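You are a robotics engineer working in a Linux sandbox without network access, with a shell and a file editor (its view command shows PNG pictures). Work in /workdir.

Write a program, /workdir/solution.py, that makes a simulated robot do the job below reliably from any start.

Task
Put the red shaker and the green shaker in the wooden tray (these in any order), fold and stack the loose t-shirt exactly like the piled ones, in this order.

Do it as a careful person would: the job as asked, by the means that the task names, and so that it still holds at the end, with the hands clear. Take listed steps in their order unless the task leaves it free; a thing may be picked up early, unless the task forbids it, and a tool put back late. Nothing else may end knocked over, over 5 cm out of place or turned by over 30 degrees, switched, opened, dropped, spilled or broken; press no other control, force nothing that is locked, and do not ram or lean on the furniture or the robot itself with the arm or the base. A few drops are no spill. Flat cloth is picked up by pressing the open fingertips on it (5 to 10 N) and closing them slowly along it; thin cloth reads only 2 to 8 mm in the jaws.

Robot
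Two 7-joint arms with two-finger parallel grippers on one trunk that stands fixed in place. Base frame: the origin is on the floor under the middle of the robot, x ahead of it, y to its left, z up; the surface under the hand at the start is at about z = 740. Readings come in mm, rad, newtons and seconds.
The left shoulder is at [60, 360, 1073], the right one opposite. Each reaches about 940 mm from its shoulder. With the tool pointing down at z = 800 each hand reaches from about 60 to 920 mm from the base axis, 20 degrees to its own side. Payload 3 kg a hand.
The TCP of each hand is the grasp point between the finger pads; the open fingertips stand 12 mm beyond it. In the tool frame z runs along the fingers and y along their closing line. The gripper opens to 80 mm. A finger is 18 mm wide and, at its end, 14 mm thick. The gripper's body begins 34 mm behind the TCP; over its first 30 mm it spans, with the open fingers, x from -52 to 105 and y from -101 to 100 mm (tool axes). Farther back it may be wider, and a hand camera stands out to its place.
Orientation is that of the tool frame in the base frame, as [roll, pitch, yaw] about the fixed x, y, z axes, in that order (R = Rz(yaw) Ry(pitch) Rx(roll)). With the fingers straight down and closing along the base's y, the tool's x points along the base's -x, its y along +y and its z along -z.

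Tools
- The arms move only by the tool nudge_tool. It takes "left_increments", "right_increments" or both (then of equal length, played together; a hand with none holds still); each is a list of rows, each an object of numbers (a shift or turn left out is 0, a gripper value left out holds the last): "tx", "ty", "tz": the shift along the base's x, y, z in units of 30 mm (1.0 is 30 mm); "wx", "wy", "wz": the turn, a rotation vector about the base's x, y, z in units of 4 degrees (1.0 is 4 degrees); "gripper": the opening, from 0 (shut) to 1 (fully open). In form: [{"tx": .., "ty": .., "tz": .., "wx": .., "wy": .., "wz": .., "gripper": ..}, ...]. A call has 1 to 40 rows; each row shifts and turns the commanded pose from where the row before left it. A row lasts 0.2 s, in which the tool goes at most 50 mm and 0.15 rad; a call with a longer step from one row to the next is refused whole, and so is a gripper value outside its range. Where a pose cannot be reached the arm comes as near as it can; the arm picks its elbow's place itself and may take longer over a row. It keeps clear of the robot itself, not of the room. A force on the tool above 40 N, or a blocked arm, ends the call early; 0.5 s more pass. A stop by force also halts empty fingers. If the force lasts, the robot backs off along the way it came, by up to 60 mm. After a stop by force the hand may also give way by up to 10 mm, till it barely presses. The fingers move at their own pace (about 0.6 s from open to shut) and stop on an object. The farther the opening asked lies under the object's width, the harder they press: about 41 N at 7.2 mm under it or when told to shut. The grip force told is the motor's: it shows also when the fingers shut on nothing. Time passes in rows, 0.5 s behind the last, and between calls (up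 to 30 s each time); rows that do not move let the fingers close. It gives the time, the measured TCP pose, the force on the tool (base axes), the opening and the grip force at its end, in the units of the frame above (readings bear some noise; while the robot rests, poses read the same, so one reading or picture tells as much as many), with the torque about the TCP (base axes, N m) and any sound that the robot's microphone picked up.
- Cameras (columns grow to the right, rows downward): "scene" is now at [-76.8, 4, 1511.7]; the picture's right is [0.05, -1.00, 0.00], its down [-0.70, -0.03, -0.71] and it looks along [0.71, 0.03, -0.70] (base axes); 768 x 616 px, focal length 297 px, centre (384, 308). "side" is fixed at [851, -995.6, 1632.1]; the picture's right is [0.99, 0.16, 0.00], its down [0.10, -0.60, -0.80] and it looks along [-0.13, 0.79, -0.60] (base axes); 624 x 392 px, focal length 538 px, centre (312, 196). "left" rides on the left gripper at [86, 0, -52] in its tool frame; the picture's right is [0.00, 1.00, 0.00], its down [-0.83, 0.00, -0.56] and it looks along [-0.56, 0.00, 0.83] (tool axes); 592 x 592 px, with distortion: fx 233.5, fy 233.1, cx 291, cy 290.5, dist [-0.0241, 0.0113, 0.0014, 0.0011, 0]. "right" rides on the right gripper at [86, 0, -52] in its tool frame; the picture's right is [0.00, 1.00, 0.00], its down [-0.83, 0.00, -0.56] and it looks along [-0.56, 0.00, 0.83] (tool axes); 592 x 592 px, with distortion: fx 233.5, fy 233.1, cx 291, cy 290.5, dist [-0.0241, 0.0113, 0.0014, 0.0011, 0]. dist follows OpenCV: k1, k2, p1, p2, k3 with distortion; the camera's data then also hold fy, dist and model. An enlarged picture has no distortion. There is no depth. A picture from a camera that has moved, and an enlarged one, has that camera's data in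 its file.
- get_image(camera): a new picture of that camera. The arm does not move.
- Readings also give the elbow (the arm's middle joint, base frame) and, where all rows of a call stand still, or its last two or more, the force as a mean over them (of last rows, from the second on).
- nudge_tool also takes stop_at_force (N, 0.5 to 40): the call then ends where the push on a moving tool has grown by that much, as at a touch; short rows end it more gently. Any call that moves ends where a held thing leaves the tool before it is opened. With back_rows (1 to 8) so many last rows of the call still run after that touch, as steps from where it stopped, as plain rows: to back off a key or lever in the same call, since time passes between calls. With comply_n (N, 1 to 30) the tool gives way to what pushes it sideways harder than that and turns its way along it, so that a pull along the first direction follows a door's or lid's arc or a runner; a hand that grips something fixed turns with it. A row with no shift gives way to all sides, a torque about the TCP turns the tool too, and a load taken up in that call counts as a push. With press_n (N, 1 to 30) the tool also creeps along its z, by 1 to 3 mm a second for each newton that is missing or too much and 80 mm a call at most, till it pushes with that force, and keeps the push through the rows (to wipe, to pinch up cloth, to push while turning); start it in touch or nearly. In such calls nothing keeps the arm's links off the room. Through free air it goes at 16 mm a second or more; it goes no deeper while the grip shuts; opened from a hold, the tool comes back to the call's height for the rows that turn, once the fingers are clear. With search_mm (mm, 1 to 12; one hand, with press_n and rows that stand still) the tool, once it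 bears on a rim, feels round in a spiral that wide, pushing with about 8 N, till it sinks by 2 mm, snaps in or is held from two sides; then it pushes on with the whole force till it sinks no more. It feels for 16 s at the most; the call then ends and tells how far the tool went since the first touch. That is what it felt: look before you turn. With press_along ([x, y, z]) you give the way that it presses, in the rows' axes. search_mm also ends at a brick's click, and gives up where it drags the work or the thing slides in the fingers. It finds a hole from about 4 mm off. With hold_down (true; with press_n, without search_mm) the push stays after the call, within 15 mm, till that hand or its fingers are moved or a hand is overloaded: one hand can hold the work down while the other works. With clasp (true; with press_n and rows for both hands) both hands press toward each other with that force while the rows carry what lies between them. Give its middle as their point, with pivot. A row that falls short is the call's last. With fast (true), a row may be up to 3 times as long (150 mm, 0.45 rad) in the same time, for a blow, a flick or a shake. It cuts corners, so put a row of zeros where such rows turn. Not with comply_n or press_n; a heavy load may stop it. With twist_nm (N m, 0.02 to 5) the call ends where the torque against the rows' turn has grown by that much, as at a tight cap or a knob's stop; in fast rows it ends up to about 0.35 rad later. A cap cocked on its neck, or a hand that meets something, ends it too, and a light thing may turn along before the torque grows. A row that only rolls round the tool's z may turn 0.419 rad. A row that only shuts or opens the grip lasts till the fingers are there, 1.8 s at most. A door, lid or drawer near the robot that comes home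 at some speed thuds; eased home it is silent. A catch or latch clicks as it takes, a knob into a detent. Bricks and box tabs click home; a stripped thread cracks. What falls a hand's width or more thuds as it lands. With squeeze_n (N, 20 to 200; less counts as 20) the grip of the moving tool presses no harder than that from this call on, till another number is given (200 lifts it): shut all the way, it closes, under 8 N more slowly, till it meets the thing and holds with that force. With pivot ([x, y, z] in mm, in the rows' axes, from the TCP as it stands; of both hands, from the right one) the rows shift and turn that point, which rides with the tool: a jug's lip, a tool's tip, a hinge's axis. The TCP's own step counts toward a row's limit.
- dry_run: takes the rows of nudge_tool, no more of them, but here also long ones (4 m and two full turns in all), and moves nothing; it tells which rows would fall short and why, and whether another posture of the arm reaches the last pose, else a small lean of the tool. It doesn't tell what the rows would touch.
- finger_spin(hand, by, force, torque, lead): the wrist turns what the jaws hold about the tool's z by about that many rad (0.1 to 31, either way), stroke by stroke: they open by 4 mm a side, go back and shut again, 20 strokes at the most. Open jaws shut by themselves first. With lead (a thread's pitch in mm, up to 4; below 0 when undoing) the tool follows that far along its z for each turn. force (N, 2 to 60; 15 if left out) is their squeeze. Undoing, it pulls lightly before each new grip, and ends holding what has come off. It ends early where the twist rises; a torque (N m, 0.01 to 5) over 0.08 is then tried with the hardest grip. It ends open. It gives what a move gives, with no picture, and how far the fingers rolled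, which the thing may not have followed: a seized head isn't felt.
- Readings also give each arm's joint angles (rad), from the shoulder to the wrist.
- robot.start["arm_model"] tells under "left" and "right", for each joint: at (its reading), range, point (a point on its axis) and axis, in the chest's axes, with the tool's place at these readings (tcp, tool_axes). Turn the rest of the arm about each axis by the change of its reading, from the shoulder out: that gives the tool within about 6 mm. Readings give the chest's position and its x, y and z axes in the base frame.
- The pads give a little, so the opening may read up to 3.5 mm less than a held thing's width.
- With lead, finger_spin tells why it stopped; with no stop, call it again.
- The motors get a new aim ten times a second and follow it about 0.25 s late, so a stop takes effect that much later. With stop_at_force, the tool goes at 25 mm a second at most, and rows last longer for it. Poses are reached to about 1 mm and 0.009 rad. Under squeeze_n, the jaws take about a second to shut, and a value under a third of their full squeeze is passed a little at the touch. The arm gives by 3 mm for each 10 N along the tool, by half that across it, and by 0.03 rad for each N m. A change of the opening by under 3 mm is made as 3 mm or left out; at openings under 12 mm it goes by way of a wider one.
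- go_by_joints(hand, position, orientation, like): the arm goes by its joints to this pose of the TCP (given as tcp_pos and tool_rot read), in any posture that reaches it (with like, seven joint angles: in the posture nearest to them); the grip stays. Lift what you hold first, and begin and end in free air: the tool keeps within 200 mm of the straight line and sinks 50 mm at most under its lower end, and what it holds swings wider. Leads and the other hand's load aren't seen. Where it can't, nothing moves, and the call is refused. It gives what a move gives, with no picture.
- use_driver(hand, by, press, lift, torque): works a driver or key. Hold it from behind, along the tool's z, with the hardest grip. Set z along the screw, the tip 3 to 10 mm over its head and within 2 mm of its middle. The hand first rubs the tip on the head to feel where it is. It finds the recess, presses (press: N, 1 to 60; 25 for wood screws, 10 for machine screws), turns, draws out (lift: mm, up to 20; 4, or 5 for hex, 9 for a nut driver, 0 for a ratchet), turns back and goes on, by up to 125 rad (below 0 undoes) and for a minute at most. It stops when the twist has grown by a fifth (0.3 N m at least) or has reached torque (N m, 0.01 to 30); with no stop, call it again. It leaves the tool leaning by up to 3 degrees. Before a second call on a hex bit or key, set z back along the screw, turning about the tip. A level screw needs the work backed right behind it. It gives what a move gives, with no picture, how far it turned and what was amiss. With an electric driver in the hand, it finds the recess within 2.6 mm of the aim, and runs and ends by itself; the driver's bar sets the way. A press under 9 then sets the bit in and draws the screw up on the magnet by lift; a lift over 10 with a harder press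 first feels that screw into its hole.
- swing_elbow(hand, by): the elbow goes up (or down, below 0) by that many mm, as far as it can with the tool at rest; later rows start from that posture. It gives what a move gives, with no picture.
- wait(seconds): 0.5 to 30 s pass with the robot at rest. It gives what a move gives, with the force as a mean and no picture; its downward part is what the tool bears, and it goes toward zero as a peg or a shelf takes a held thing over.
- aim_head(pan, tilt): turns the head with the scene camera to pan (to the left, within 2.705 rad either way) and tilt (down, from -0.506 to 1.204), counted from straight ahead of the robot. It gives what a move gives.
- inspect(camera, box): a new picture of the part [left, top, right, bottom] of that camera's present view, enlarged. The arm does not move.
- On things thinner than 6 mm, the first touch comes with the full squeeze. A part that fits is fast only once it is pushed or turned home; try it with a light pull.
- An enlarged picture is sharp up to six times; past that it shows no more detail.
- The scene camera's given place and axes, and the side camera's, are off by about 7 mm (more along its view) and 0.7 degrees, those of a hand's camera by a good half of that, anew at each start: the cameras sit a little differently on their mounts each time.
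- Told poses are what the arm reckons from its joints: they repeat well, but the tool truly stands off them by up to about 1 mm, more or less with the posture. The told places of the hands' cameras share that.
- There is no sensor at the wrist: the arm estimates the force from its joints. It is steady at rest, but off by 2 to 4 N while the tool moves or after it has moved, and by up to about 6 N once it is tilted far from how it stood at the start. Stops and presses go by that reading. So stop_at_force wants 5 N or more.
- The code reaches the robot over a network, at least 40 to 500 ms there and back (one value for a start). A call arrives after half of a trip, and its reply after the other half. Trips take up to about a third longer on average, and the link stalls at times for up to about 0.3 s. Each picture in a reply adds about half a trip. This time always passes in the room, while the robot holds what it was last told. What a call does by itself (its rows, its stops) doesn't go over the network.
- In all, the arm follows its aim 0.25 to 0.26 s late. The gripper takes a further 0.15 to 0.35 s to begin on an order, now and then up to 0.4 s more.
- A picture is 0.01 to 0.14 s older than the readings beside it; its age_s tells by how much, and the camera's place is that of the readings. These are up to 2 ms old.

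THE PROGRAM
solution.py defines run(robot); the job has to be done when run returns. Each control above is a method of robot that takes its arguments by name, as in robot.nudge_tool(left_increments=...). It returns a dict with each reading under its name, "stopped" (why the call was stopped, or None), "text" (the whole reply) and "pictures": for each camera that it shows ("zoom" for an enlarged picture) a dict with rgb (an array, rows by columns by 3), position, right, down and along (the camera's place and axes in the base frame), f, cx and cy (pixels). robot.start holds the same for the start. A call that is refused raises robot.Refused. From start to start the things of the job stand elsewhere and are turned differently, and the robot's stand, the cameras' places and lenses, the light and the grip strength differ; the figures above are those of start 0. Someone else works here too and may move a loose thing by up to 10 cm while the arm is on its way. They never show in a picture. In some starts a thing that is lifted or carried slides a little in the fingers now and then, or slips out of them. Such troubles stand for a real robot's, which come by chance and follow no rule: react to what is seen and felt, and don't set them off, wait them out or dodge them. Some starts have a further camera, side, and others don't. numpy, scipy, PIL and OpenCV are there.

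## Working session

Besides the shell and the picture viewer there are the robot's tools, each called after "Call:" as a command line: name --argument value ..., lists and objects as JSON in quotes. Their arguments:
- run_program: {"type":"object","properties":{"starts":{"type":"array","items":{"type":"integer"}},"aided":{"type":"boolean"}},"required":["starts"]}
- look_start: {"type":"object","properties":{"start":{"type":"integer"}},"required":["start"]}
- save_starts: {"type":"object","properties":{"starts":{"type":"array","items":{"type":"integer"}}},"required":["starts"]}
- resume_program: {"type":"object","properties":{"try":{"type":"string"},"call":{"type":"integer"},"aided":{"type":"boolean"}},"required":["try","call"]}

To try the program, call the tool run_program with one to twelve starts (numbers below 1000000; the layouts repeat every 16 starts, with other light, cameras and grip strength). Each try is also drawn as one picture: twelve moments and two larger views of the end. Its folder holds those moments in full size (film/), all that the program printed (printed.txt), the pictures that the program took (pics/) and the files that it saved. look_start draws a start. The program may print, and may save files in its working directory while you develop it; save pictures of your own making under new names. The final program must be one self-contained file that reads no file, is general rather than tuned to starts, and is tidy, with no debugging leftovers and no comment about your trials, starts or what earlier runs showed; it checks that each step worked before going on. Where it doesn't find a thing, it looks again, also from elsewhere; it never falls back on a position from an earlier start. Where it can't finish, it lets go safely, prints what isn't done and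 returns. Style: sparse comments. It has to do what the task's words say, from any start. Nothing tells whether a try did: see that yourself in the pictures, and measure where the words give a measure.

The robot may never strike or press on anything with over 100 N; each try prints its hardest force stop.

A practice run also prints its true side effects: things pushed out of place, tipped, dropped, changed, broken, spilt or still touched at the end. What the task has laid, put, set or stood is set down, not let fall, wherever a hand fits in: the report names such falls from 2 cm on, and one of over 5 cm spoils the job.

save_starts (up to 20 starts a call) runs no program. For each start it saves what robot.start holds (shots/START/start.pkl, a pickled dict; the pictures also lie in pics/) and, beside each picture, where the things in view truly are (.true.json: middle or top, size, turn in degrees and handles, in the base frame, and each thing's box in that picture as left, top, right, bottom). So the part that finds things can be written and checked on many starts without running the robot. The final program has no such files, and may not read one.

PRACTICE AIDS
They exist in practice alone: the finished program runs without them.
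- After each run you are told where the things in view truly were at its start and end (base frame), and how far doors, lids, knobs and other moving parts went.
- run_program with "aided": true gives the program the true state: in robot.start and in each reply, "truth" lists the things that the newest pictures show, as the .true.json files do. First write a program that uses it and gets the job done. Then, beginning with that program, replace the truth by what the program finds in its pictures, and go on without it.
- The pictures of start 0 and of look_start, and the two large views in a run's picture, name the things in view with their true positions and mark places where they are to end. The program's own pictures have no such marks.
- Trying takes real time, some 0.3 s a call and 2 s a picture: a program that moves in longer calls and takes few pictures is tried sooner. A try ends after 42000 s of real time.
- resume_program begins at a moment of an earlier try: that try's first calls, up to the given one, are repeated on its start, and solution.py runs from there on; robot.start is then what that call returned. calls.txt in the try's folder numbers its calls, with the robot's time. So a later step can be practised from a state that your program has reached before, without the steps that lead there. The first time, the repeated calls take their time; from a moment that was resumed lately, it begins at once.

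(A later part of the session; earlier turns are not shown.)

View /workdir/tmp/m.png

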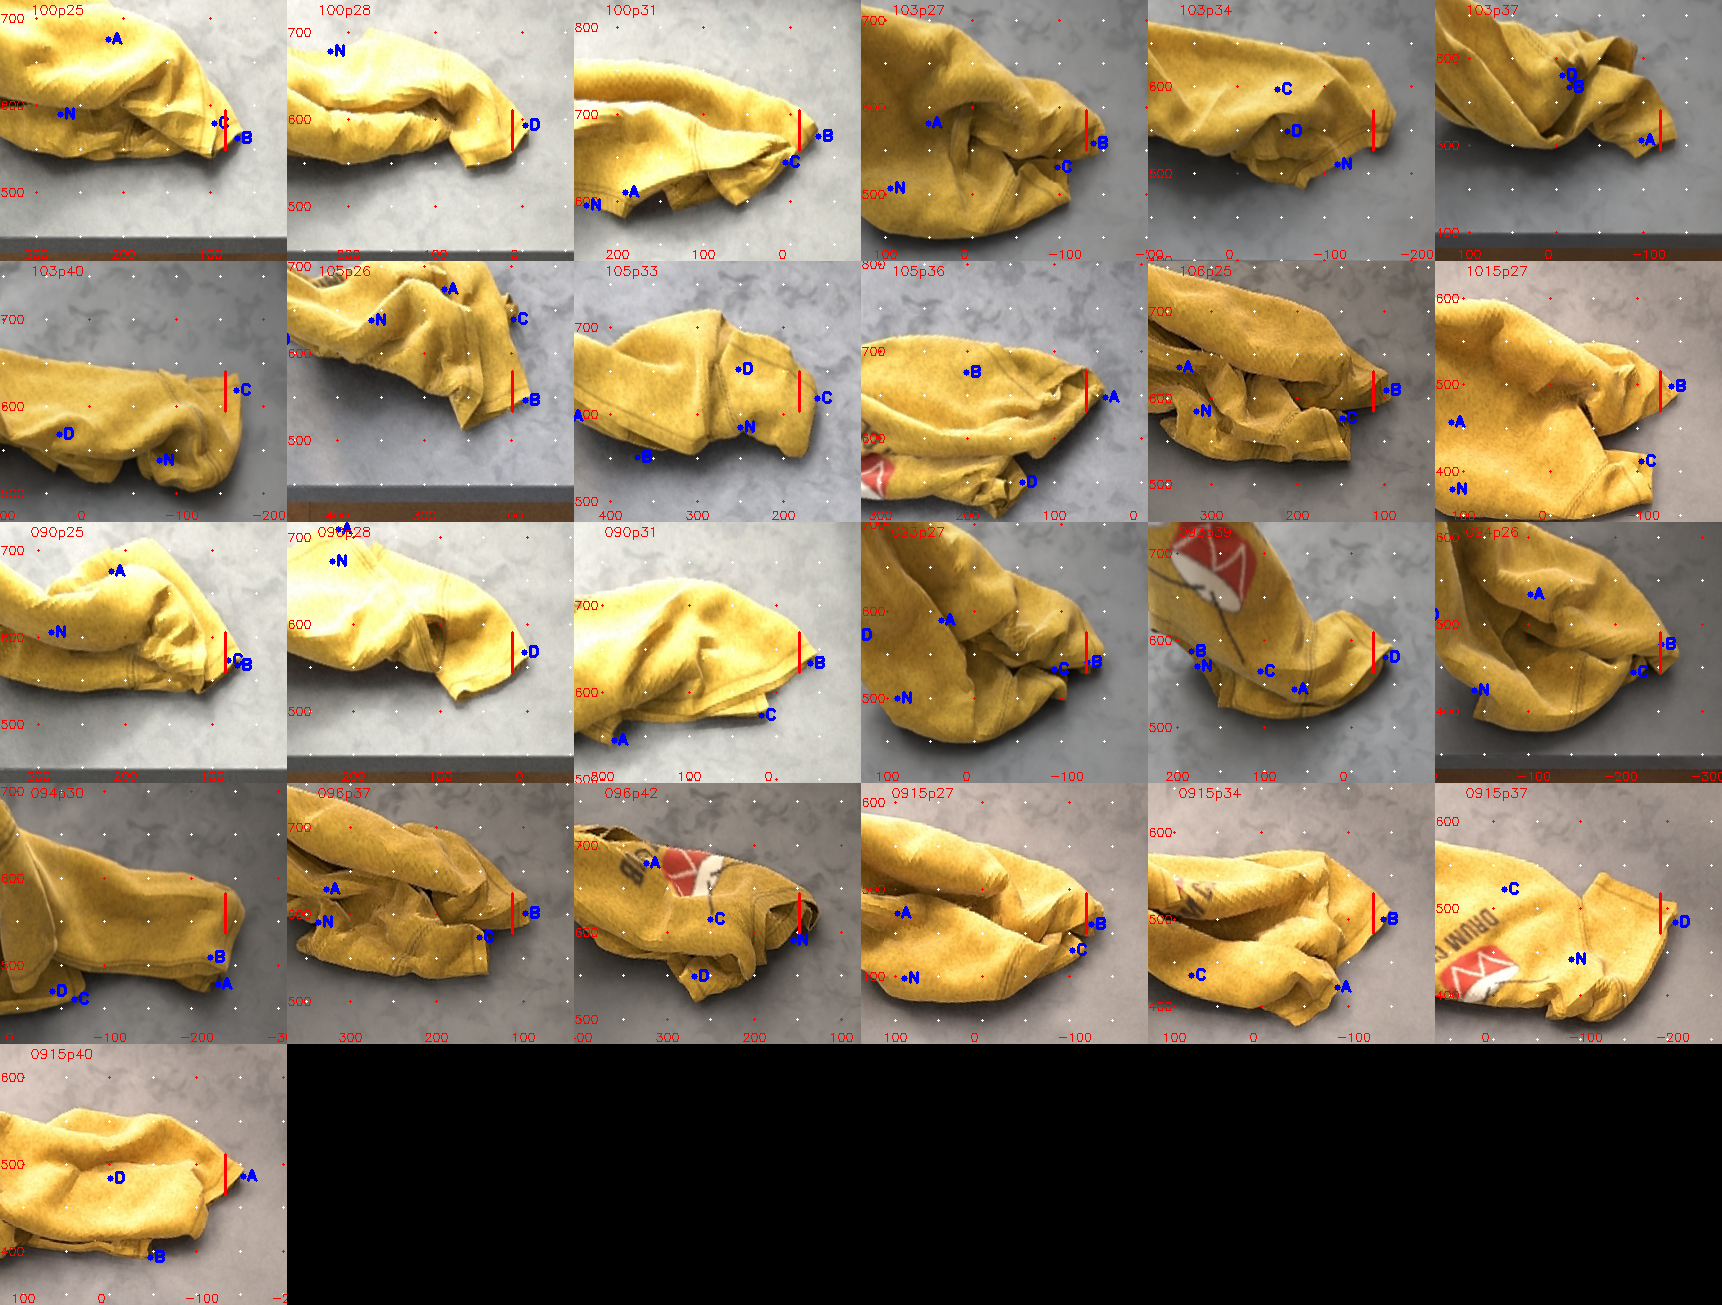

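```bash
cd /workdir; ls; ls src dev runs; wc -l src/*.py dev/*.py; nproc
```

```text
__pycache__
dev
pics
runs
shots
solution.py
src
start0
tmp
dev:
build.sh
cs.py
e1.py
e2.py
e3.py
e4.py
e5.py
e6.py
e7.py
e8.py
e9.py
lg.sh
lib0.py
mkresume.py
mock.py
mockr.py
mont.py
o1.py
ortho.py
r1.py
stages.py
state.py
t1.py
t_cal.py
t_col.py
t_edge.py
t_fit.py
t_map.py
t_pile.py
t_sh.py
trails.py
truth.py
x.py
xlib.py

runs:
002_start0
003_start0
004_start16
004_start17
004_start18
004_start19
004_start20
004_start21
004_start22
004_start23
004_start24
004_start25
004_start26
004_start27
005_start19
005_start20
005_start22
005_start27
005_start29
005_start31
006_start12
006_start15
006_start2
006_start20
006_start6
006_start9
007_start0
007_start1
007_start10
007_start12
007_start7
007_start9
008_start0
008_start1
008_start12
008_start2
008_start7
008_start9
009_start0
009_start15
009_start3
009_start4
009_start5
009_start6
010_start0
010_start15
010_start3
010_start4
010_start5
010_start6
011_start6

src:
a2_calib.py
a_core.py
b_shakers.py
c_bench.py
d_shape.py
e_cloth.py
f_shirt.py
z_dev.py
   108 src/a2_calib.py
   344 src/a_core.py
   109 src/b_shakers.py
   265 src/c_bench.py
   171 src/d_shape.py
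   198 src/e_cloth.py
   247 src/f_shirt.py
    31 src/z_dev.py
    15 dev/cs.py
    16 dev/e1.py
    19 dev/e2.py
    21 dev/e3.py
    17 dev/e4.py
     6 dev/e5.py
    62 dev/e6.py
    32 dev/e7.py
    19 dev/e8.py
    23 dev/e9.py
    45 dev/lib0.py
    47 dev/mkresume.py
   105 dev/mock.py
    11 dev/mockr.py
    12 dev/mont.py
    18 dev/o1.py
    36 dev/ortho.py
    47 dev/r1.py
    20 dev/stages.py
    32 dev/state.py
    12 dev/t1.py
    21 dev/t_cal.py
     9 dev/t_col.py
    15 dev/t_edge.py
    30 dev/t_fit.py
    11 dev/t_map.py
    22 dev/t_pile.py
    21 dev/t_sh.py
    18 dev/trails.py
     9 dev/truth.py
    16 dev/x.py
    17 dev/xlib.py
  2277 total
2
```

```bash
cd /workdir; cat src/a_core.py
```

```text
"""Puts two egg shakers in a tray, then spreads, folds and stacks a t-shirt."""
import copy
import math
import re
import pickle, time  # DEV

import cv2
import numpy as np
from scipy import ndimage, optimize, spatial
from scipy.spatial.transform import Rotation

HANDS = ('left', 'right')
SIDE = {'left': 1.0, 'right': -1.0}
OTHER = {'left': 'right', 'right': 'left'}
FINGERTIP = 12.0
FULL_OPENING = 80.0
ROW_TIME, ROW_SHIFT, ROW_TURN = 0.2, 48.0, 0.145
ARM_LENGTH, HAND_LENGTH, WRIST_OFFSET = 719.0, 207.0, 88.0
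COMPASS = np.array([(math.cos(a), math.sin(a)) for a in np.linspace(0, 2 * math.pi, 48, endpoint=False)])
HAND_HULL = np.array([(x, y, z) for x in (-52, 45) for y in (-101, -50, 0, 50, 101) for z in (-34, -110)]
                     + [(x, y, z) for x, z in ((85, -34), (108, -50), (108, -80)) for y in (-25, 25)]
                     + [(x, y, -280) for x in (-60, 60) for y in (-60, 60)], float)


class Trouble(Exception):
    """A step did not work out."""


def unit(v):
    v = np.asarray(v, float)
    return v / max(np.linalg.norm(v), 1e-9)


def heading(angle):
    return np.array([math.cos(angle), math.sin(angle)])


def angle_of(v):
    return math.atan2(v[1], v[0])


def leftward(v):
    return np.array([-v[1], v[0]])


def wrap(angle, period=2 * math.pi):
    return (angle + period / 2) % period - period / 2


def pose(xy, z, yaw=0.0, lean=(0.0, 0.0)):
    """Fingers down, closing along y turned by yaw, then leant so that they point towards lean (rad)."""
    return np.array([xy[0], xy[1], z, yaw, lean[0], lean[1]], float)


def shifted(p, xy=(0.0, 0.0), z=0.0):
    return p + np.array([xy[0], xy[1], z, 0.0, 0.0, 0.0])


def rotation(p):
    return (Rotation.from_rotvec([p[5], -p[4], 0.0]) * Rotation.from_euler('z', p[3])
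            * Rotation.from_euler('y', math.pi))


# ---------------------------------------------------------------- arms

class Arms:
    """Plays paths of poses on both arms and keeps track of what they were told."""

    def __init__(self, robot):
        self.robot = robot
        self.state = dict(robot.start)
        chest = np.array(self.state['chest position'])
        self.shoulder = {h: chest + np.array(robot.start['arm_model'][h]['point'][0]) for h in HANDS}
        self.aim = {h: self.measured(h, 0.0) for h in HANDS}
        self.mounts = {}

    def note(self, reply):
        self.state.update(reply)
        return reply

    def opening(self, hand):
        return self.state[hand + '_opening']

    def force(self, hand):
        return np.array(self.state[hand + '_wrist_force'])

    def measured(self, hand, near_yaw):
        turn = Rotation.from_euler('xyz', self.state[hand + '_tool_rot'])
        along = turn.apply([0, 0, 1])
        lean = unit(along[:2]) * math.acos(np.clip(-along[2], -1, 1))
        upright = Rotation.from_rotvec([lean[1], -lean[0], 0.0]).inv() * turn
        yaw = near_yaw + wrap(angle_of(upright.apply([-1, 0, 0])) - near_yaw)
        tcp = self.state[hand + '_tcp_pos']
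        return pose(tcp, tcp[2], yaw, lean)

    def bearing(self, hand, xy):
        return angle_of(np.asarray(xy[:2]) - self.shoulder[hand][:2])

    def slack(self, hand, p):
        """By how many mm the arm is longer than it needs to be for this pose."""
        along = rotation(p).apply([0, 0, 1])
        back = self.shoulder[hand] - (p[:3] - HAND_LENGTH * along)
        wrist = back - WRIST_OFFSET * unit(back - (back @ along) * along)
        return ARM_LENGTH - np.linalg.norm(wrist)

    def yaw_near(self, hand, xy, yaw, wanted, period=math.pi):
        """The yaw equal to the given one (modulo period) that the wrist allows, nearest to the wanted."""
        middle = self.bearing(hand, xy) - SIDE[hand] * 0.785
        options = [middle + wrap(yaw - middle, period) + k * period for k in (-1, 0, 1)]
        return min(options, key=lambda y: abs(y - wanted) + 100 * max(0.0, abs(y - middle) - 2.6))

    def plan(self, steps):
        """Cuts steps into steps of one row. A step holds poses under 'left' and 'right',
        openings (mm) under 'grip', and a 'speed' or a number of 'rows'."""
        now = {h: self.aim[h] for h in HANDS if any(h in s or h in s.get('grip', ()) for s in steps)}
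        path = []
        for step in steps:
            goal = {h: step.get(h, p) for h, p in now.items()}
            shift = max(np.linalg.norm(goal[h][:3] - p[:3]) for h, p in now.items())
            per_row = min(ROW_SHIFT, step.get('speed', math.inf) * ROW_TIME)
            count = max(step.get('rows', 1), math.ceil(shift / per_row - 1e-6))
            count = max(count, math.ceil(max(np.abs(goal[h] - p)[3:].max() for h, p in now.items()) / ROW_TURN - 1e-6))
            while max(self.row_turn(p, goal[h], count) for h, p in now.items()) > ROW_TURN + 0.003:
                count += 1
            for k in range(1, count + 1):
                path.append({h: p + (goal[h] - p) * k / count for h, p in now.items()})
            path[-count]['grip'] = step.get('grip', {})
            now = goal
        return path

    def rows(self, path):
        rows = {}
        for hand in (h for h in HANDS if h in path[0]):
            poses = [self.aim[hand]] + [step[hand] for step in path]
            rows[hand + '_increments'] = [self.row(a, b) for a, b in zip(poses, poses[1:])]
            for row, step in zip(rows[hand + '_increments'], path):
                if hand in step.get('grip', ()):
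                    row['gripper'] = min(1.0, step['grip'][hand] / FULL_OPENING)
        return rows

    def feasible(self, *steps):
        try:
            text = self.robot.dry_run(**self.rows(self.plan(steps)[:40]))['text']
        except self.robot.Refused:
            return False
        log('dry', text[:300])  # DEV
        return 'short by' not in text

    def arrived(self, hand, p, within=5.0):
        found = self.measured(hand, p[3])
        return np.linalg.norm(found[:3] - p[:3]) < within and np.abs(found[3:] - p[3:]).max() < within / 50

    def play(self, *steps, **options):
        """Gives the reason if the robot stopped on the way. Past a row that falls short, it goes on."""
        path = self.plan(steps)
        while path:
            lead = self.plan(path[:1])
            part = (lead + path[1:])[:40]
            reply = self.note(self.robot.nudge_tool(**self.rows(part), **options))
            short = re.search(r'as far as the arm can: rows? (\d+)', reply['text'])
            done = min(int(short.group(1)), len(part)) if short else len(part)
            for hand in (h for h in HANDS if h in part[0]):
                told = part[done - 1][hand]
                if short or reply['stopped'] or np.abs(told - self.measured(hand, told[3]))[:3].max() > 6: log(hand, 'told', told, 'off', self.measured(hand, told[3]) - told, (reply['stopped'] or '')[:110], [l[60:] for l in reply['text'].split('\n') if 'reach' in l and hand in l[:6]])  # DEV
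                astray = short or reply['stopped'] or 'press_n' in options
                self.aim[hand] = self.measured(hand, told[3]) if astray else told
            if reply['stopped']:
                return reply['stopped']
            path = path[max(1, done - len(lead) + 1):]
        return None

    def posture(self, hand, p):
        """Roughly the joint angles for a pose with the elbow straight up."""
        bearing, reach = self.bearing(hand, p), np.linalg.norm(p[:2] - self.shoulder[hand][:2])
        return np.array([-SIDE[hand] * bearing, np.interp(reach, [360, 800], [-0.6, 0.8]), 0.0,
                         np.interp(reach, [360, 560, 800], [2.5, 2.1, 1.0]), 0.0, 1.1, SIDE[hand] * (p[3] - bearing)])

    def travel(self, hand, p):
        """Goes to a pose in free air by the joints, which leaves them room for the moves that follow."""
        try:
            self.note(self.robot.go_by_joints(hand=hand, position=p[:3].tolist(), like=self.posture(hand, p).tolist(),
                                              orientation=rotation(p).as_euler('xyz').tolist()))
        except self.robot.Refused as e:
            log('travel refused', hand, p, e)  # DEV
            self.play({hand: p})
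            return
        log('travel', hand, p, np.array(self.state[hand + '_joint angles']), self.state['stopped'] or '', self.measured(hand, p[3]) - p)  # DEV
        self.aim[hand] = p if self.arrived(hand, p, 3) else self.measured(hand, p[3])

    @staticmethod
    def row(a, b):
        turn = np.degrees((rotation(b) * rotation(a).inv()).as_rotvec()) / 4
        values = [*((b[:3] - a[:3]) / 30), *turn]
        return {k: float(v) for k, v in zip(('tx', 'ty', 'tz', 'wx', 'wy', 'wz'), values) if abs(v) > 1e-7}

    @staticmethod
    def row_turn(a, b, count):
        turns = [rotation(a + (b - a) * k / count) for k in range(count + 1)]
        return max((q * p.inv()).magnitude() for p, q in zip(turns, turns[1:]))

    def picture(self, camera, box=None):
        if box is None:
            reply = self.robot.get_image(camera=camera)
        else:
            reply = self.robot.inspect(camera=camera, box=[int(round(v)) for v in box])
        data = self.note(reply)['pictures'][camera if box is None else 'zoom']
        keep(self, data, camera)  # DEV
        picture = Picture(data)
        if camera in self.mounts:
            picture.origin, picture.axes = picture.corrected(self.mounts[camera])
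        return picture


# ---------------------------------------------------------------- pictures

class Picture:
    """A camera picture with its geometry and its colours, balanced on the grey things in it."""

    def __init__(self, data):
        self.rgb = np.asarray(data['rgb'])
        self.origin = np.array(data['position'], float)
        self.axes = np.array([data['right'], data['down'], data['along']], float)
        self.focal = np.array([data['f'], data.get('fy', data['f'])], float)
        self.centre = np.array([data['cx'], data['cy']], float)
        self.dist = np.array(data.get('dist', [0.0] * 5), float)
        self.size = np.array(self.rgb.shape[1::-1])
        level = np.log(cv2.GaussianBlur(self.rgb.astype(np.float32), (0, 0), 0.8) + 6)
        warm, blueless = level[..., 0] - level[..., 1], level[..., 1] - level[..., 2]
        grey = (np.hypot(warm, blueless) < 0.22) & (self.rgb.max(2) < 235) & (self.rgb.min(2) > 30)
        if grey.sum() > 500:
            warm, blueless = warm - np.median(warm[grey]), blueless - np.median(blueless[grey])
        self.warm, self.blueless, self.light = warm, blueless, level.mean(2)

    def corrected(self, error):
        return self.origin + error[:3] @ self.axes, Rotation.from_rotvec(error[3:]).as_matrix() @ self.axes

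    def upright(self):
        """The same picture in a frame in which a plane that faces the robot is level: x up, z towards the robot."""
        turn, picture = np.array([[0, 0, -1], [0, 1, 0], [1, 0, 0]]), copy.copy(self)
        picture.origin, picture.axes = self.origin @ turn, self.axes @ turn
        return picture

    def colour(self, name):
        a, b = self.warm, self.blueless
        if name == 'red':
            return (a > 0.55) & (b < 0.5 * a - 0.05)
        if name == 'green':
            return (a < -0.25) & (b > 0.15)
        if name == 'yellow':
            glare = np.interp(self.rgb[..., 1], [190, 215, 238, 250], [0.33, 0.22, 0.2, 0.09])
            return (b - a > glare) & (a > -0.1) & (self.rgb[..., 2] < 228)
        if name == 'print':
            return (a > 0.33) & (b < a + 0.05)
        if name == 'brown':
            return (a > 0.16) & (a < 0.8) & (b > 0.04) & (b < 1.3 * a + 0.1)
        return np.hypot(a, b) < 0.17

    def bend(self, q):
        k1, k2, p1, p2, k3 = self.dist
        x, y = q[..., 0], q[..., 1]
        r = np.minimum(x * x + y * y, 4.0)
        return np.stack([x * k + 2 * p1 * x * y + p2 * (r + 2 * x * x),
                         y * k + p1 * (r + 2 * y * y) + 2 * p2 * x * y], -1)

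    def project(self, points):
        local = (np.asarray(points, float) - self.origin) @ self.axes.T
        return self.bend(local[..., :2] / np.maximum(local[..., 2:], 1e-3)) * self.focal + self.centre

    def rays(self, pixels):
        bent = (np.asarray(pixels, float) - self.centre) / self.focal
        q = bent.copy()
        for _ in range(5):
            q += bent - self.bend(q)
        return np.concatenate([q, np.ones_like(q[..., :1])], -1) @ self.axes

    def on_level(self, pixels, z):
        rays = self.rays(pixels)
        reach = (z - self.origin[2]) / np.minimum(rays[..., 2:], -1e-3)
        return self.origin[:2] + rays[..., :2] * reach

    def onto_level(self, points, z):
        """Where points in space seem to lie on the level z."""
        away = np.asarray(points, float) - self.origin
        return self.origin[:2] + away[..., :2] * (z - self.origin[2]) / away[..., 2:]

    def box_round(self, points):
        pixels = self.project(points)
        return [*np.clip(pixels.min(0), 0, self.size - 9), *np.clip(pixels.max(0), 8, self.size - 1)]

    def blobs(self, mask, z, least=20):
        """The outlines of a mask's patches, in the picture and on the level z."""
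        mask = cv2.morphologyEx(mask.astype(np.uint8), cv2.MORPH_OPEN, np.ones((3, 3), np.uint8))
        found = cv2.findContours(mask, cv2.RETR_EXTERNAL, cv2.CHAIN_APPROX_NONE)[0]
        return [Blob(self, c[:, 0], z) for c in found if cv2.contourArea(c) >= least]


class Blob:
    def __init__(self, picture, pixels, z):
        self.picture, self.pixels, self.z = picture, pixels, z
        self.outline = picture.on_level(pixels, z)
        points = self.outline.astype(np.float32)
        moments = cv2.moments(points)
        self.area = max(abs(moments['m00']), 1e-6)
        self.centre = np.array([moments['m10'], moments['m01']]) / (moments['m00'] or 1e-6)
        self.solidity = self.area / max(cv2.contourArea(cv2.convexHull(points)), 1e-6)
        self.whole = bool(pixels.min() > 0 and (pixels.max(0) < picture.size - 1).all())

    def filled(self):
        mask = np.zeros(self.picture.rgb.shape[:2], np.uint8)
        return cv2.fillPoly(mask, [self.pixels], 1)

    def share_inside(self, mask):
        hull = cv2.fillPoly(np.zeros(mask.shape, np.uint8), [cv2.convexHull(self.pixels)], 1)
        return mask[hull > 0].mean()

    def share_around(self, mask):
        inner = cv2.dilate(self.filled(), np.ones((7, 7), np.uint8))
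        return mask[cv2.dilate(inner, np.ones((7, 7), np.uint8)) > inner].mean()

    def misfit(self, points):
        """By how much the hull of points in space seems to stand out from the outline, all round."""
        return (self.picture.onto_level(points, self.z) @ COMPASS.T).max(0) - (self.outline @ COMPASS.T).max(0)

    def fit(self, model, guess):
        """Fits the hull of model(parameters) to the outline; gives them and the misfit."""
        result = optimize.least_squares(lambda v: self.misfit(model(v)), guess, loss='soft_l1', f_scale=1.5,
                                        max_nfev=40)
        return result.x, float(np.sqrt(np.mean(result.fun ** 2)))


def placed(local, xy, angle, z=0.0):
    """Points given along and across a direction, put at xy."""
    local = np.asarray(local, float)
    world = local.copy()
    world[..., :2] = xy + local[..., :1] * heading(angle) + local[..., 1:2] * leftward(heading(angle))
    world[..., 2:] += z
    return world


def relative(points, xy, angle):
    away = np.asarray(points, float)[..., :2] - xy
    return np.stack([away @ heading(angle), away @ leftward(heading(angle))], -1)
```

```bash
cd /workdir; cat src/a2_calib.py src/b_shakers.py
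```

```text
# ---------------------------------------------------------------- camera calibration

class Grid:
    """A map of a level surface, x along its rows' index and y along its columns'."""

    def __init__(self, low, high, cell):
        self.low, self.cell = np.asarray(low, float), cell
        self.shape = tuple(np.ceil((np.asarray(high) - low) / cell).astype(int))
        self.xy = self.place(np.stack(np.indices(self.shape), -1))

    def place(self, index):
        return self.low + np.asarray(index) * self.cell

    def index(self, xy):
        return (np.asarray(xy)[..., :2] - self.low) / self.cell

    def points(self, z):
        return np.dstack([self.xy, np.full(self.shape, z)])

    def sample(self, picture, image, z):
        pixels = picture.project(self.points(z)).astype(np.float32)
        return cv2.remap(image.astype(np.float32), pixels[..., 0], pixels[..., 1], cv2.INTER_LINEAR)

    def at(self, image, xy, outside=0.0):
        index = np.moveaxis(self.index(xy), -1, 0)
        return ndimage.map_coordinates(image, index, np.float32, order=1, cval=outside)

    def fill(self, polygon):
        corners = np.round(self.index(polygon)[:, ::-1] * 16).astype(np.int32)
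        return cv2.fillPoly(np.zeros(self.shape, np.uint8), [corners], 1, shift=4) > 0


def texture_map(picture, grid, z, on_hand):
    """The picture's fine texture seen from above, and where it can be trusted."""
    usable = np.ones(picture.light.shape, np.float32)
    if on_hand:
        usable[int(picture.centre[1] + 0.22 * picture.focal[1]):] = 0
    away = grid.points(z) - picture.origin
    steep = -away[..., 2] > 0.5 * np.linalg.norm(away, axis=-1)
    valid = (grid.sample(picture, usable, z) > 0.99) & steep & (away @ picture.axes[2] > 50)
    light = grid.sample(picture, picture.light, z)
    fine = cv2.GaussianBlur(light, (0, 0), 0.8) - cv2.GaussianBlur(light, (0, 0), 4)
    return fine, cv2.erode(valid.astype(np.uint8), np.ones((31, 31), np.uint8), borderValue=0)


def matches(grid, first, second, half=12, search=22):
    """Places of the same small patches in two texture maps."""
    (a, valid_a), (b, valid_b) = first, second
    both = valid_a & valid_b
    rim = half + search + 1
    both[:rim] = both[-rim:] = both[:, :rim] = both[:, -rim:] = 0
    corners = cv2.goodFeaturesToTrack(np.tanh(a * 25), 70, 0.02, 14, mask=both, blockSize=9)
    pairs = []
    for j, i in [] if corners is None else corners[:, 0].astype(int):
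        patch = a[i - half:i + half + 1, j - half:j + half + 1]
        area = b[i - rim + 1:i + rim, j - rim + 1:j + rim]
        score = cv2.matchTemplate(area, patch, cv2.TM_CCOEFF_NORMED)
        k, m = np.unravel_index(score.argmax(), score.shape)
        if score[k, m] < 0.7 or not (0 < k < 2 * search and 0 < m < 2 * search):
            continue
        lines = score[k - 1:k + 2, m], score[k, m - 1:m + 2]
        fraction = [0.5 * (s[0] - s[2]) / min(s[0] - 2 * s[1] + s[2], -1e-6) for s in lines]
        pairs.append([grid.place([i, j]), grid.place(np.array([i + k, j + m]) - search + fraction)])
    return np.array(pairs).reshape(-1, 2, 2)


def calibrate(views, grid, table):
    """Each camera's mounting error (mm and rad, in its own axes), from rays that have to meet."""
    names = sorted({name for name, _ in views})
    maps = [texture_map(p, grid, table, name in HANDS) for name, p in views]
    which, local = [], []
    for i in range(len(views)):
        for j in range(i):
            for pair in matches(grid, maps[i], maps[j]):
                which.append((i, j))
                local.append([views[k][1].axes @ unit(np.append(xy, table) - views[k][1].origin)
                              for k, xy in zip((i, j), pair)])
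    if len(which) < 40:
        return {}
    which, local = np.array(which), np.array(local)
    spread = np.array([[3.0, 3.0, 4.0, 0.006, 0.006, 0.006] if n in HANDS else [7, 7, 10, 0.012, 0.012, 0.012]
                       for n in names])

    def gaps(v):
        errors = v.reshape(-1, 6) * spread
        frames = [p.corrected(errors[names.index(name)]) for name, p in views]
        origins, axes = np.array([f[0] for f in frames])[which], np.array([f[1] for f in frames])[which]
        rays = np.einsum('nki,nkij->nkj', local, axes)
        hits = origins[..., :2] + rays[..., :2] * (table - origins[..., 2:]) / rays[..., 2:]
        across = np.cross(rays[:, 0], rays[:, 1])
        across /= np.linalg.norm(across, axis=1, keepdims=True)
        return np.sum((origins[:, 0] - origins[:, 1]) * across, 1), hits[:, 0] - hits[:, 1]

    v = np.zeros(spread.size)
    for scale, level in ((6, 0), (3, 0), (1.5, 0), (1, 3), (0.7, 2), (0.7, 1.2), (0.7, 1.2)):
        gap, offset = gaps(v)
        meet = 1 / (1 + (gap / scale) ** 2)
        flat = 1 / (1 + np.sum(offset ** 2, 1) / level ** 2) if level else np.zeros(len(gap))

        def residuals(x):
            gap, offset = gaps(x)
            return np.concatenate([meet * gap / 1.5, (flat[:, None] * offset / 2).ravel(), x])

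        v = optimize.least_squares(residuals, v, max_nfev=4).x
    gap, offset = gaps(v); log('calib', len(gap), 'meet', (np.abs(gap) < 1).sum(), 'flat', (np.linalg.norm(offset, axis=1) < 1.5).sum(), v)  # DEV
    return dict(zip(names, v.reshape(-1, 6) * spread))


# ---------------------------------------------------------------- shakers

EGG_RADIUS, EGG_HALF_LENGTH, EGG_GRIP_ABOVE = 21.0, 27.5, 4.0
TRAY_HEIGHT, TRAY_WALL = 35.0, 5.0
BALL = np.array([[math.cos(a), math.sin(a) * math.cos(b), math.sin(a) * math.sin(b)]
                 for a in np.linspace(0, math.pi, 17) for b in np.linspace(0, 2 * math.pi, 24, endpoint=False)])


def find_egg(picture, colour, table, near=None):
    """The patch of that colour which has a shaker's size and does not lie on cloth."""
    best, best_cost = None, 1.0
    yellow = picture.colour('yellow')
    for blob in picture.blobs(picture.colour(colour), table + EGG_RADIUS):
        slant = -unit(np.append(blob.centre, blob.z) - picture.origin)[2]
        size = blob.area * slant / (math.pi * EGG_RADIUS * (EGG_RADIUS + EGG_HALF_LENGTH) / 2)
        if not (0.3 < size < 1.6 and blob.whole and slant > 0.4) or blob.share_around(yellow) > 0.5:
            continue
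        on_table = blob.share_around(picture.colour('grey') | picture.colour('brown') | yellow)
        cost = abs(math.log(size)) * 0.6 + 2 * (1 - blob.solidity) + (1 - on_table)
        if near is not None:
            cost += max(0.0, np.linalg.norm(blob.centre - near) - 130) / 200
        if cost < best_cost:
            best, best_cost = blob, cost
    return best


def fit_egg(blob):
    """The middle of a lying egg's thickest part and the direction of its long axis."""
    def model(v):
        points = BALL * [EGG_HALF_LENGTH, EGG_RADIUS, EGG_RADIUS] * v[3]
        points[:, 0] += v[4] * (np.abs(points[:, 0]) / EGG_HALF_LENGTH - 1)
        return placed(points, v[:2], v[2], blob.z)

    v, _ = min((blob.fit(model, [*blob.centre, a, 1.0, 0.0]) for a in (0.0, 1.05, 2.1)), key=lambda r: r[1])
    return v[:2] - 0.5 * np.clip(v[4], -4, 4) * heading(v[2]), v[2]


class Tray:
    def __init__(self, blob, table):
        corner = 14.0
        arcs = np.array([heading(a) for a in np.linspace(0.01, 2 * math.pi + 0.01, 32, endpoint=False)])

        def model(v):
            rings = [np.sign(arcs) * (v[3:5] - corner - inset) + corner * arcs for inset in (0.0, 4.0)]
            points = [np.column_stack([r, np.full(len(r), z)]) for r, z in zip(rings, (TRAY_HEIGHT, 0.0))]
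            return placed(np.vstack(points), v[:2], v[2], table)

        centre, sides, degrees = cv2.minAreaRect(blob.outline.astype(np.float32))
        v, self.misfit = blob.fit(model, [*centre, math.radians(degrees), sides[0] / 2, sides[1] / 2])
        self.centre, self.angle, self.half = v[:2], v[2], v[3:5]
        if self.half[0] < self.half[1]:
            self.angle, self.half = self.angle + math.pi / 2, self.half[::-1]

    def room(self, points):
        """How far points lie inside the walls."""
        return (self.half - TRAY_WALL - np.abs(relative(points, self.centre, self.angle))).min(-1)


def find_tray(picture, table, near=None):
    grey, brown = picture.colour('grey'), picture.colour('brown')
    mask = brown | picture.colour('red') | picture.colour('green')
    mask = cv2.morphologyEx(mask.astype(np.uint8), cv2.MORPH_CLOSE, np.ones((5, 5), np.uint8))
    trays = []
    for blob in picture.blobs(mask, table + TRAY_HEIGHT, least=100):
        if not (9000 < blob.area < 36000 and blob.solidity > 0.8 and blob.whole):
            continue
        if near is not None and np.linalg.norm(blob.centre - near) > 220:
            continue
        if blob.share_inside(brown) > 0.45 and blob.share_around(grey) > 0.55:
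            trays.append(Tray(blob, table))
    trays = [t for t in trays if t.misfit < 5 and t.half[1] > 35]
    return min(trays, key=lambda t: t.misfit, default=None)


def egg_releases(bench, hand, tray, other):
    """Poses for setting an egg down in the tray, those first that leave it and the fingers most room."""
    arms = bench.arms
    ring = np.array([heading(a) for a in np.linspace(0, 2 * math.pi, 16, endpoint=False)])
    fingers = [(u, s * v) for u in (-13, 0, 13) for v in (24, 41) for s in (-1, 1)]
    footprint = np.vstack([ring * [EGG_HALF_LENGTH, EGG_RADIUS], 9 * ring[::4], fingers])
    grid = np.stack(np.meshgrid(np.arange(-48, 49, 3.0), np.arange(-30, 31, 3.0)), -1).reshape(-1, 2)
    offsets = placed(grid, np.zeros(2), tray.angle)
    outward = arms.bearing(hand, tray.centre)
    farther = offsets @ heading(outward)
    options = []
    for way in outward + np.radians(np.arange(-90, 91, 7.5)):
        points = tray.centre + offsets[:, None] + placed(footprint, np.zeros(2), way)
        room = tray.room(points).min(1)
        if other is None:
            score = np.minimum(room, 5) + 0.12 * np.abs(grid[:, 0]) + 0.06 * farther
        else:
            apart = np.linalg.norm(points - other, axis=-1).min(1) - EGG_RADIUS - 3
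            score = np.minimum(np.minimum(room, 6), 0.5 * apart + 2) + 0.02 * (room + apart)
        for degrees, camera_up in ((0, False), (8, False), (15, False), (20, True), (25, True), (30, True), (35, True)):
            if degrees and abs(way - outward) > 1.1 or camera_up and SIDE[hand] * (outward - way) > 0.14:
                continue
            lean = math.radians(degrees)
            resting = TRAY_WALL + math.hypot(EGG_RADIUS * math.cos(lean), EGG_HALF_LENGTH * math.sin(lean))
            p = pose(tray.centre - EGG_GRIP_ABOVE * math.sin(lean) * heading(way), 0.0,
                     way - camera_up * SIDE[hand] * math.pi, lean * heading(way))
            hull = rotation(p).apply(HAND_HULL)
            p[2] = bench.table + max(resting + 2 + EGG_GRIP_ABOVE * math.cos(lean), TRAY_HEIGHT + 3 - hull[:, 2].min())
            possible = (arms.slack(hand, p) - farther > 4) & (p[0] + offsets[:, 0] + hull[:, 0].max() < bench.back)
            value = np.where(possible, score - 3 * lean - 0.5 * abs(way - outward), -np.inf)
            if value.max() > -12:
                options.append((value.max(), shifted(p, offsets[value.argmax()])))
    return [p for _, p in sorted(options, key=lambda o: -o[0])]
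```

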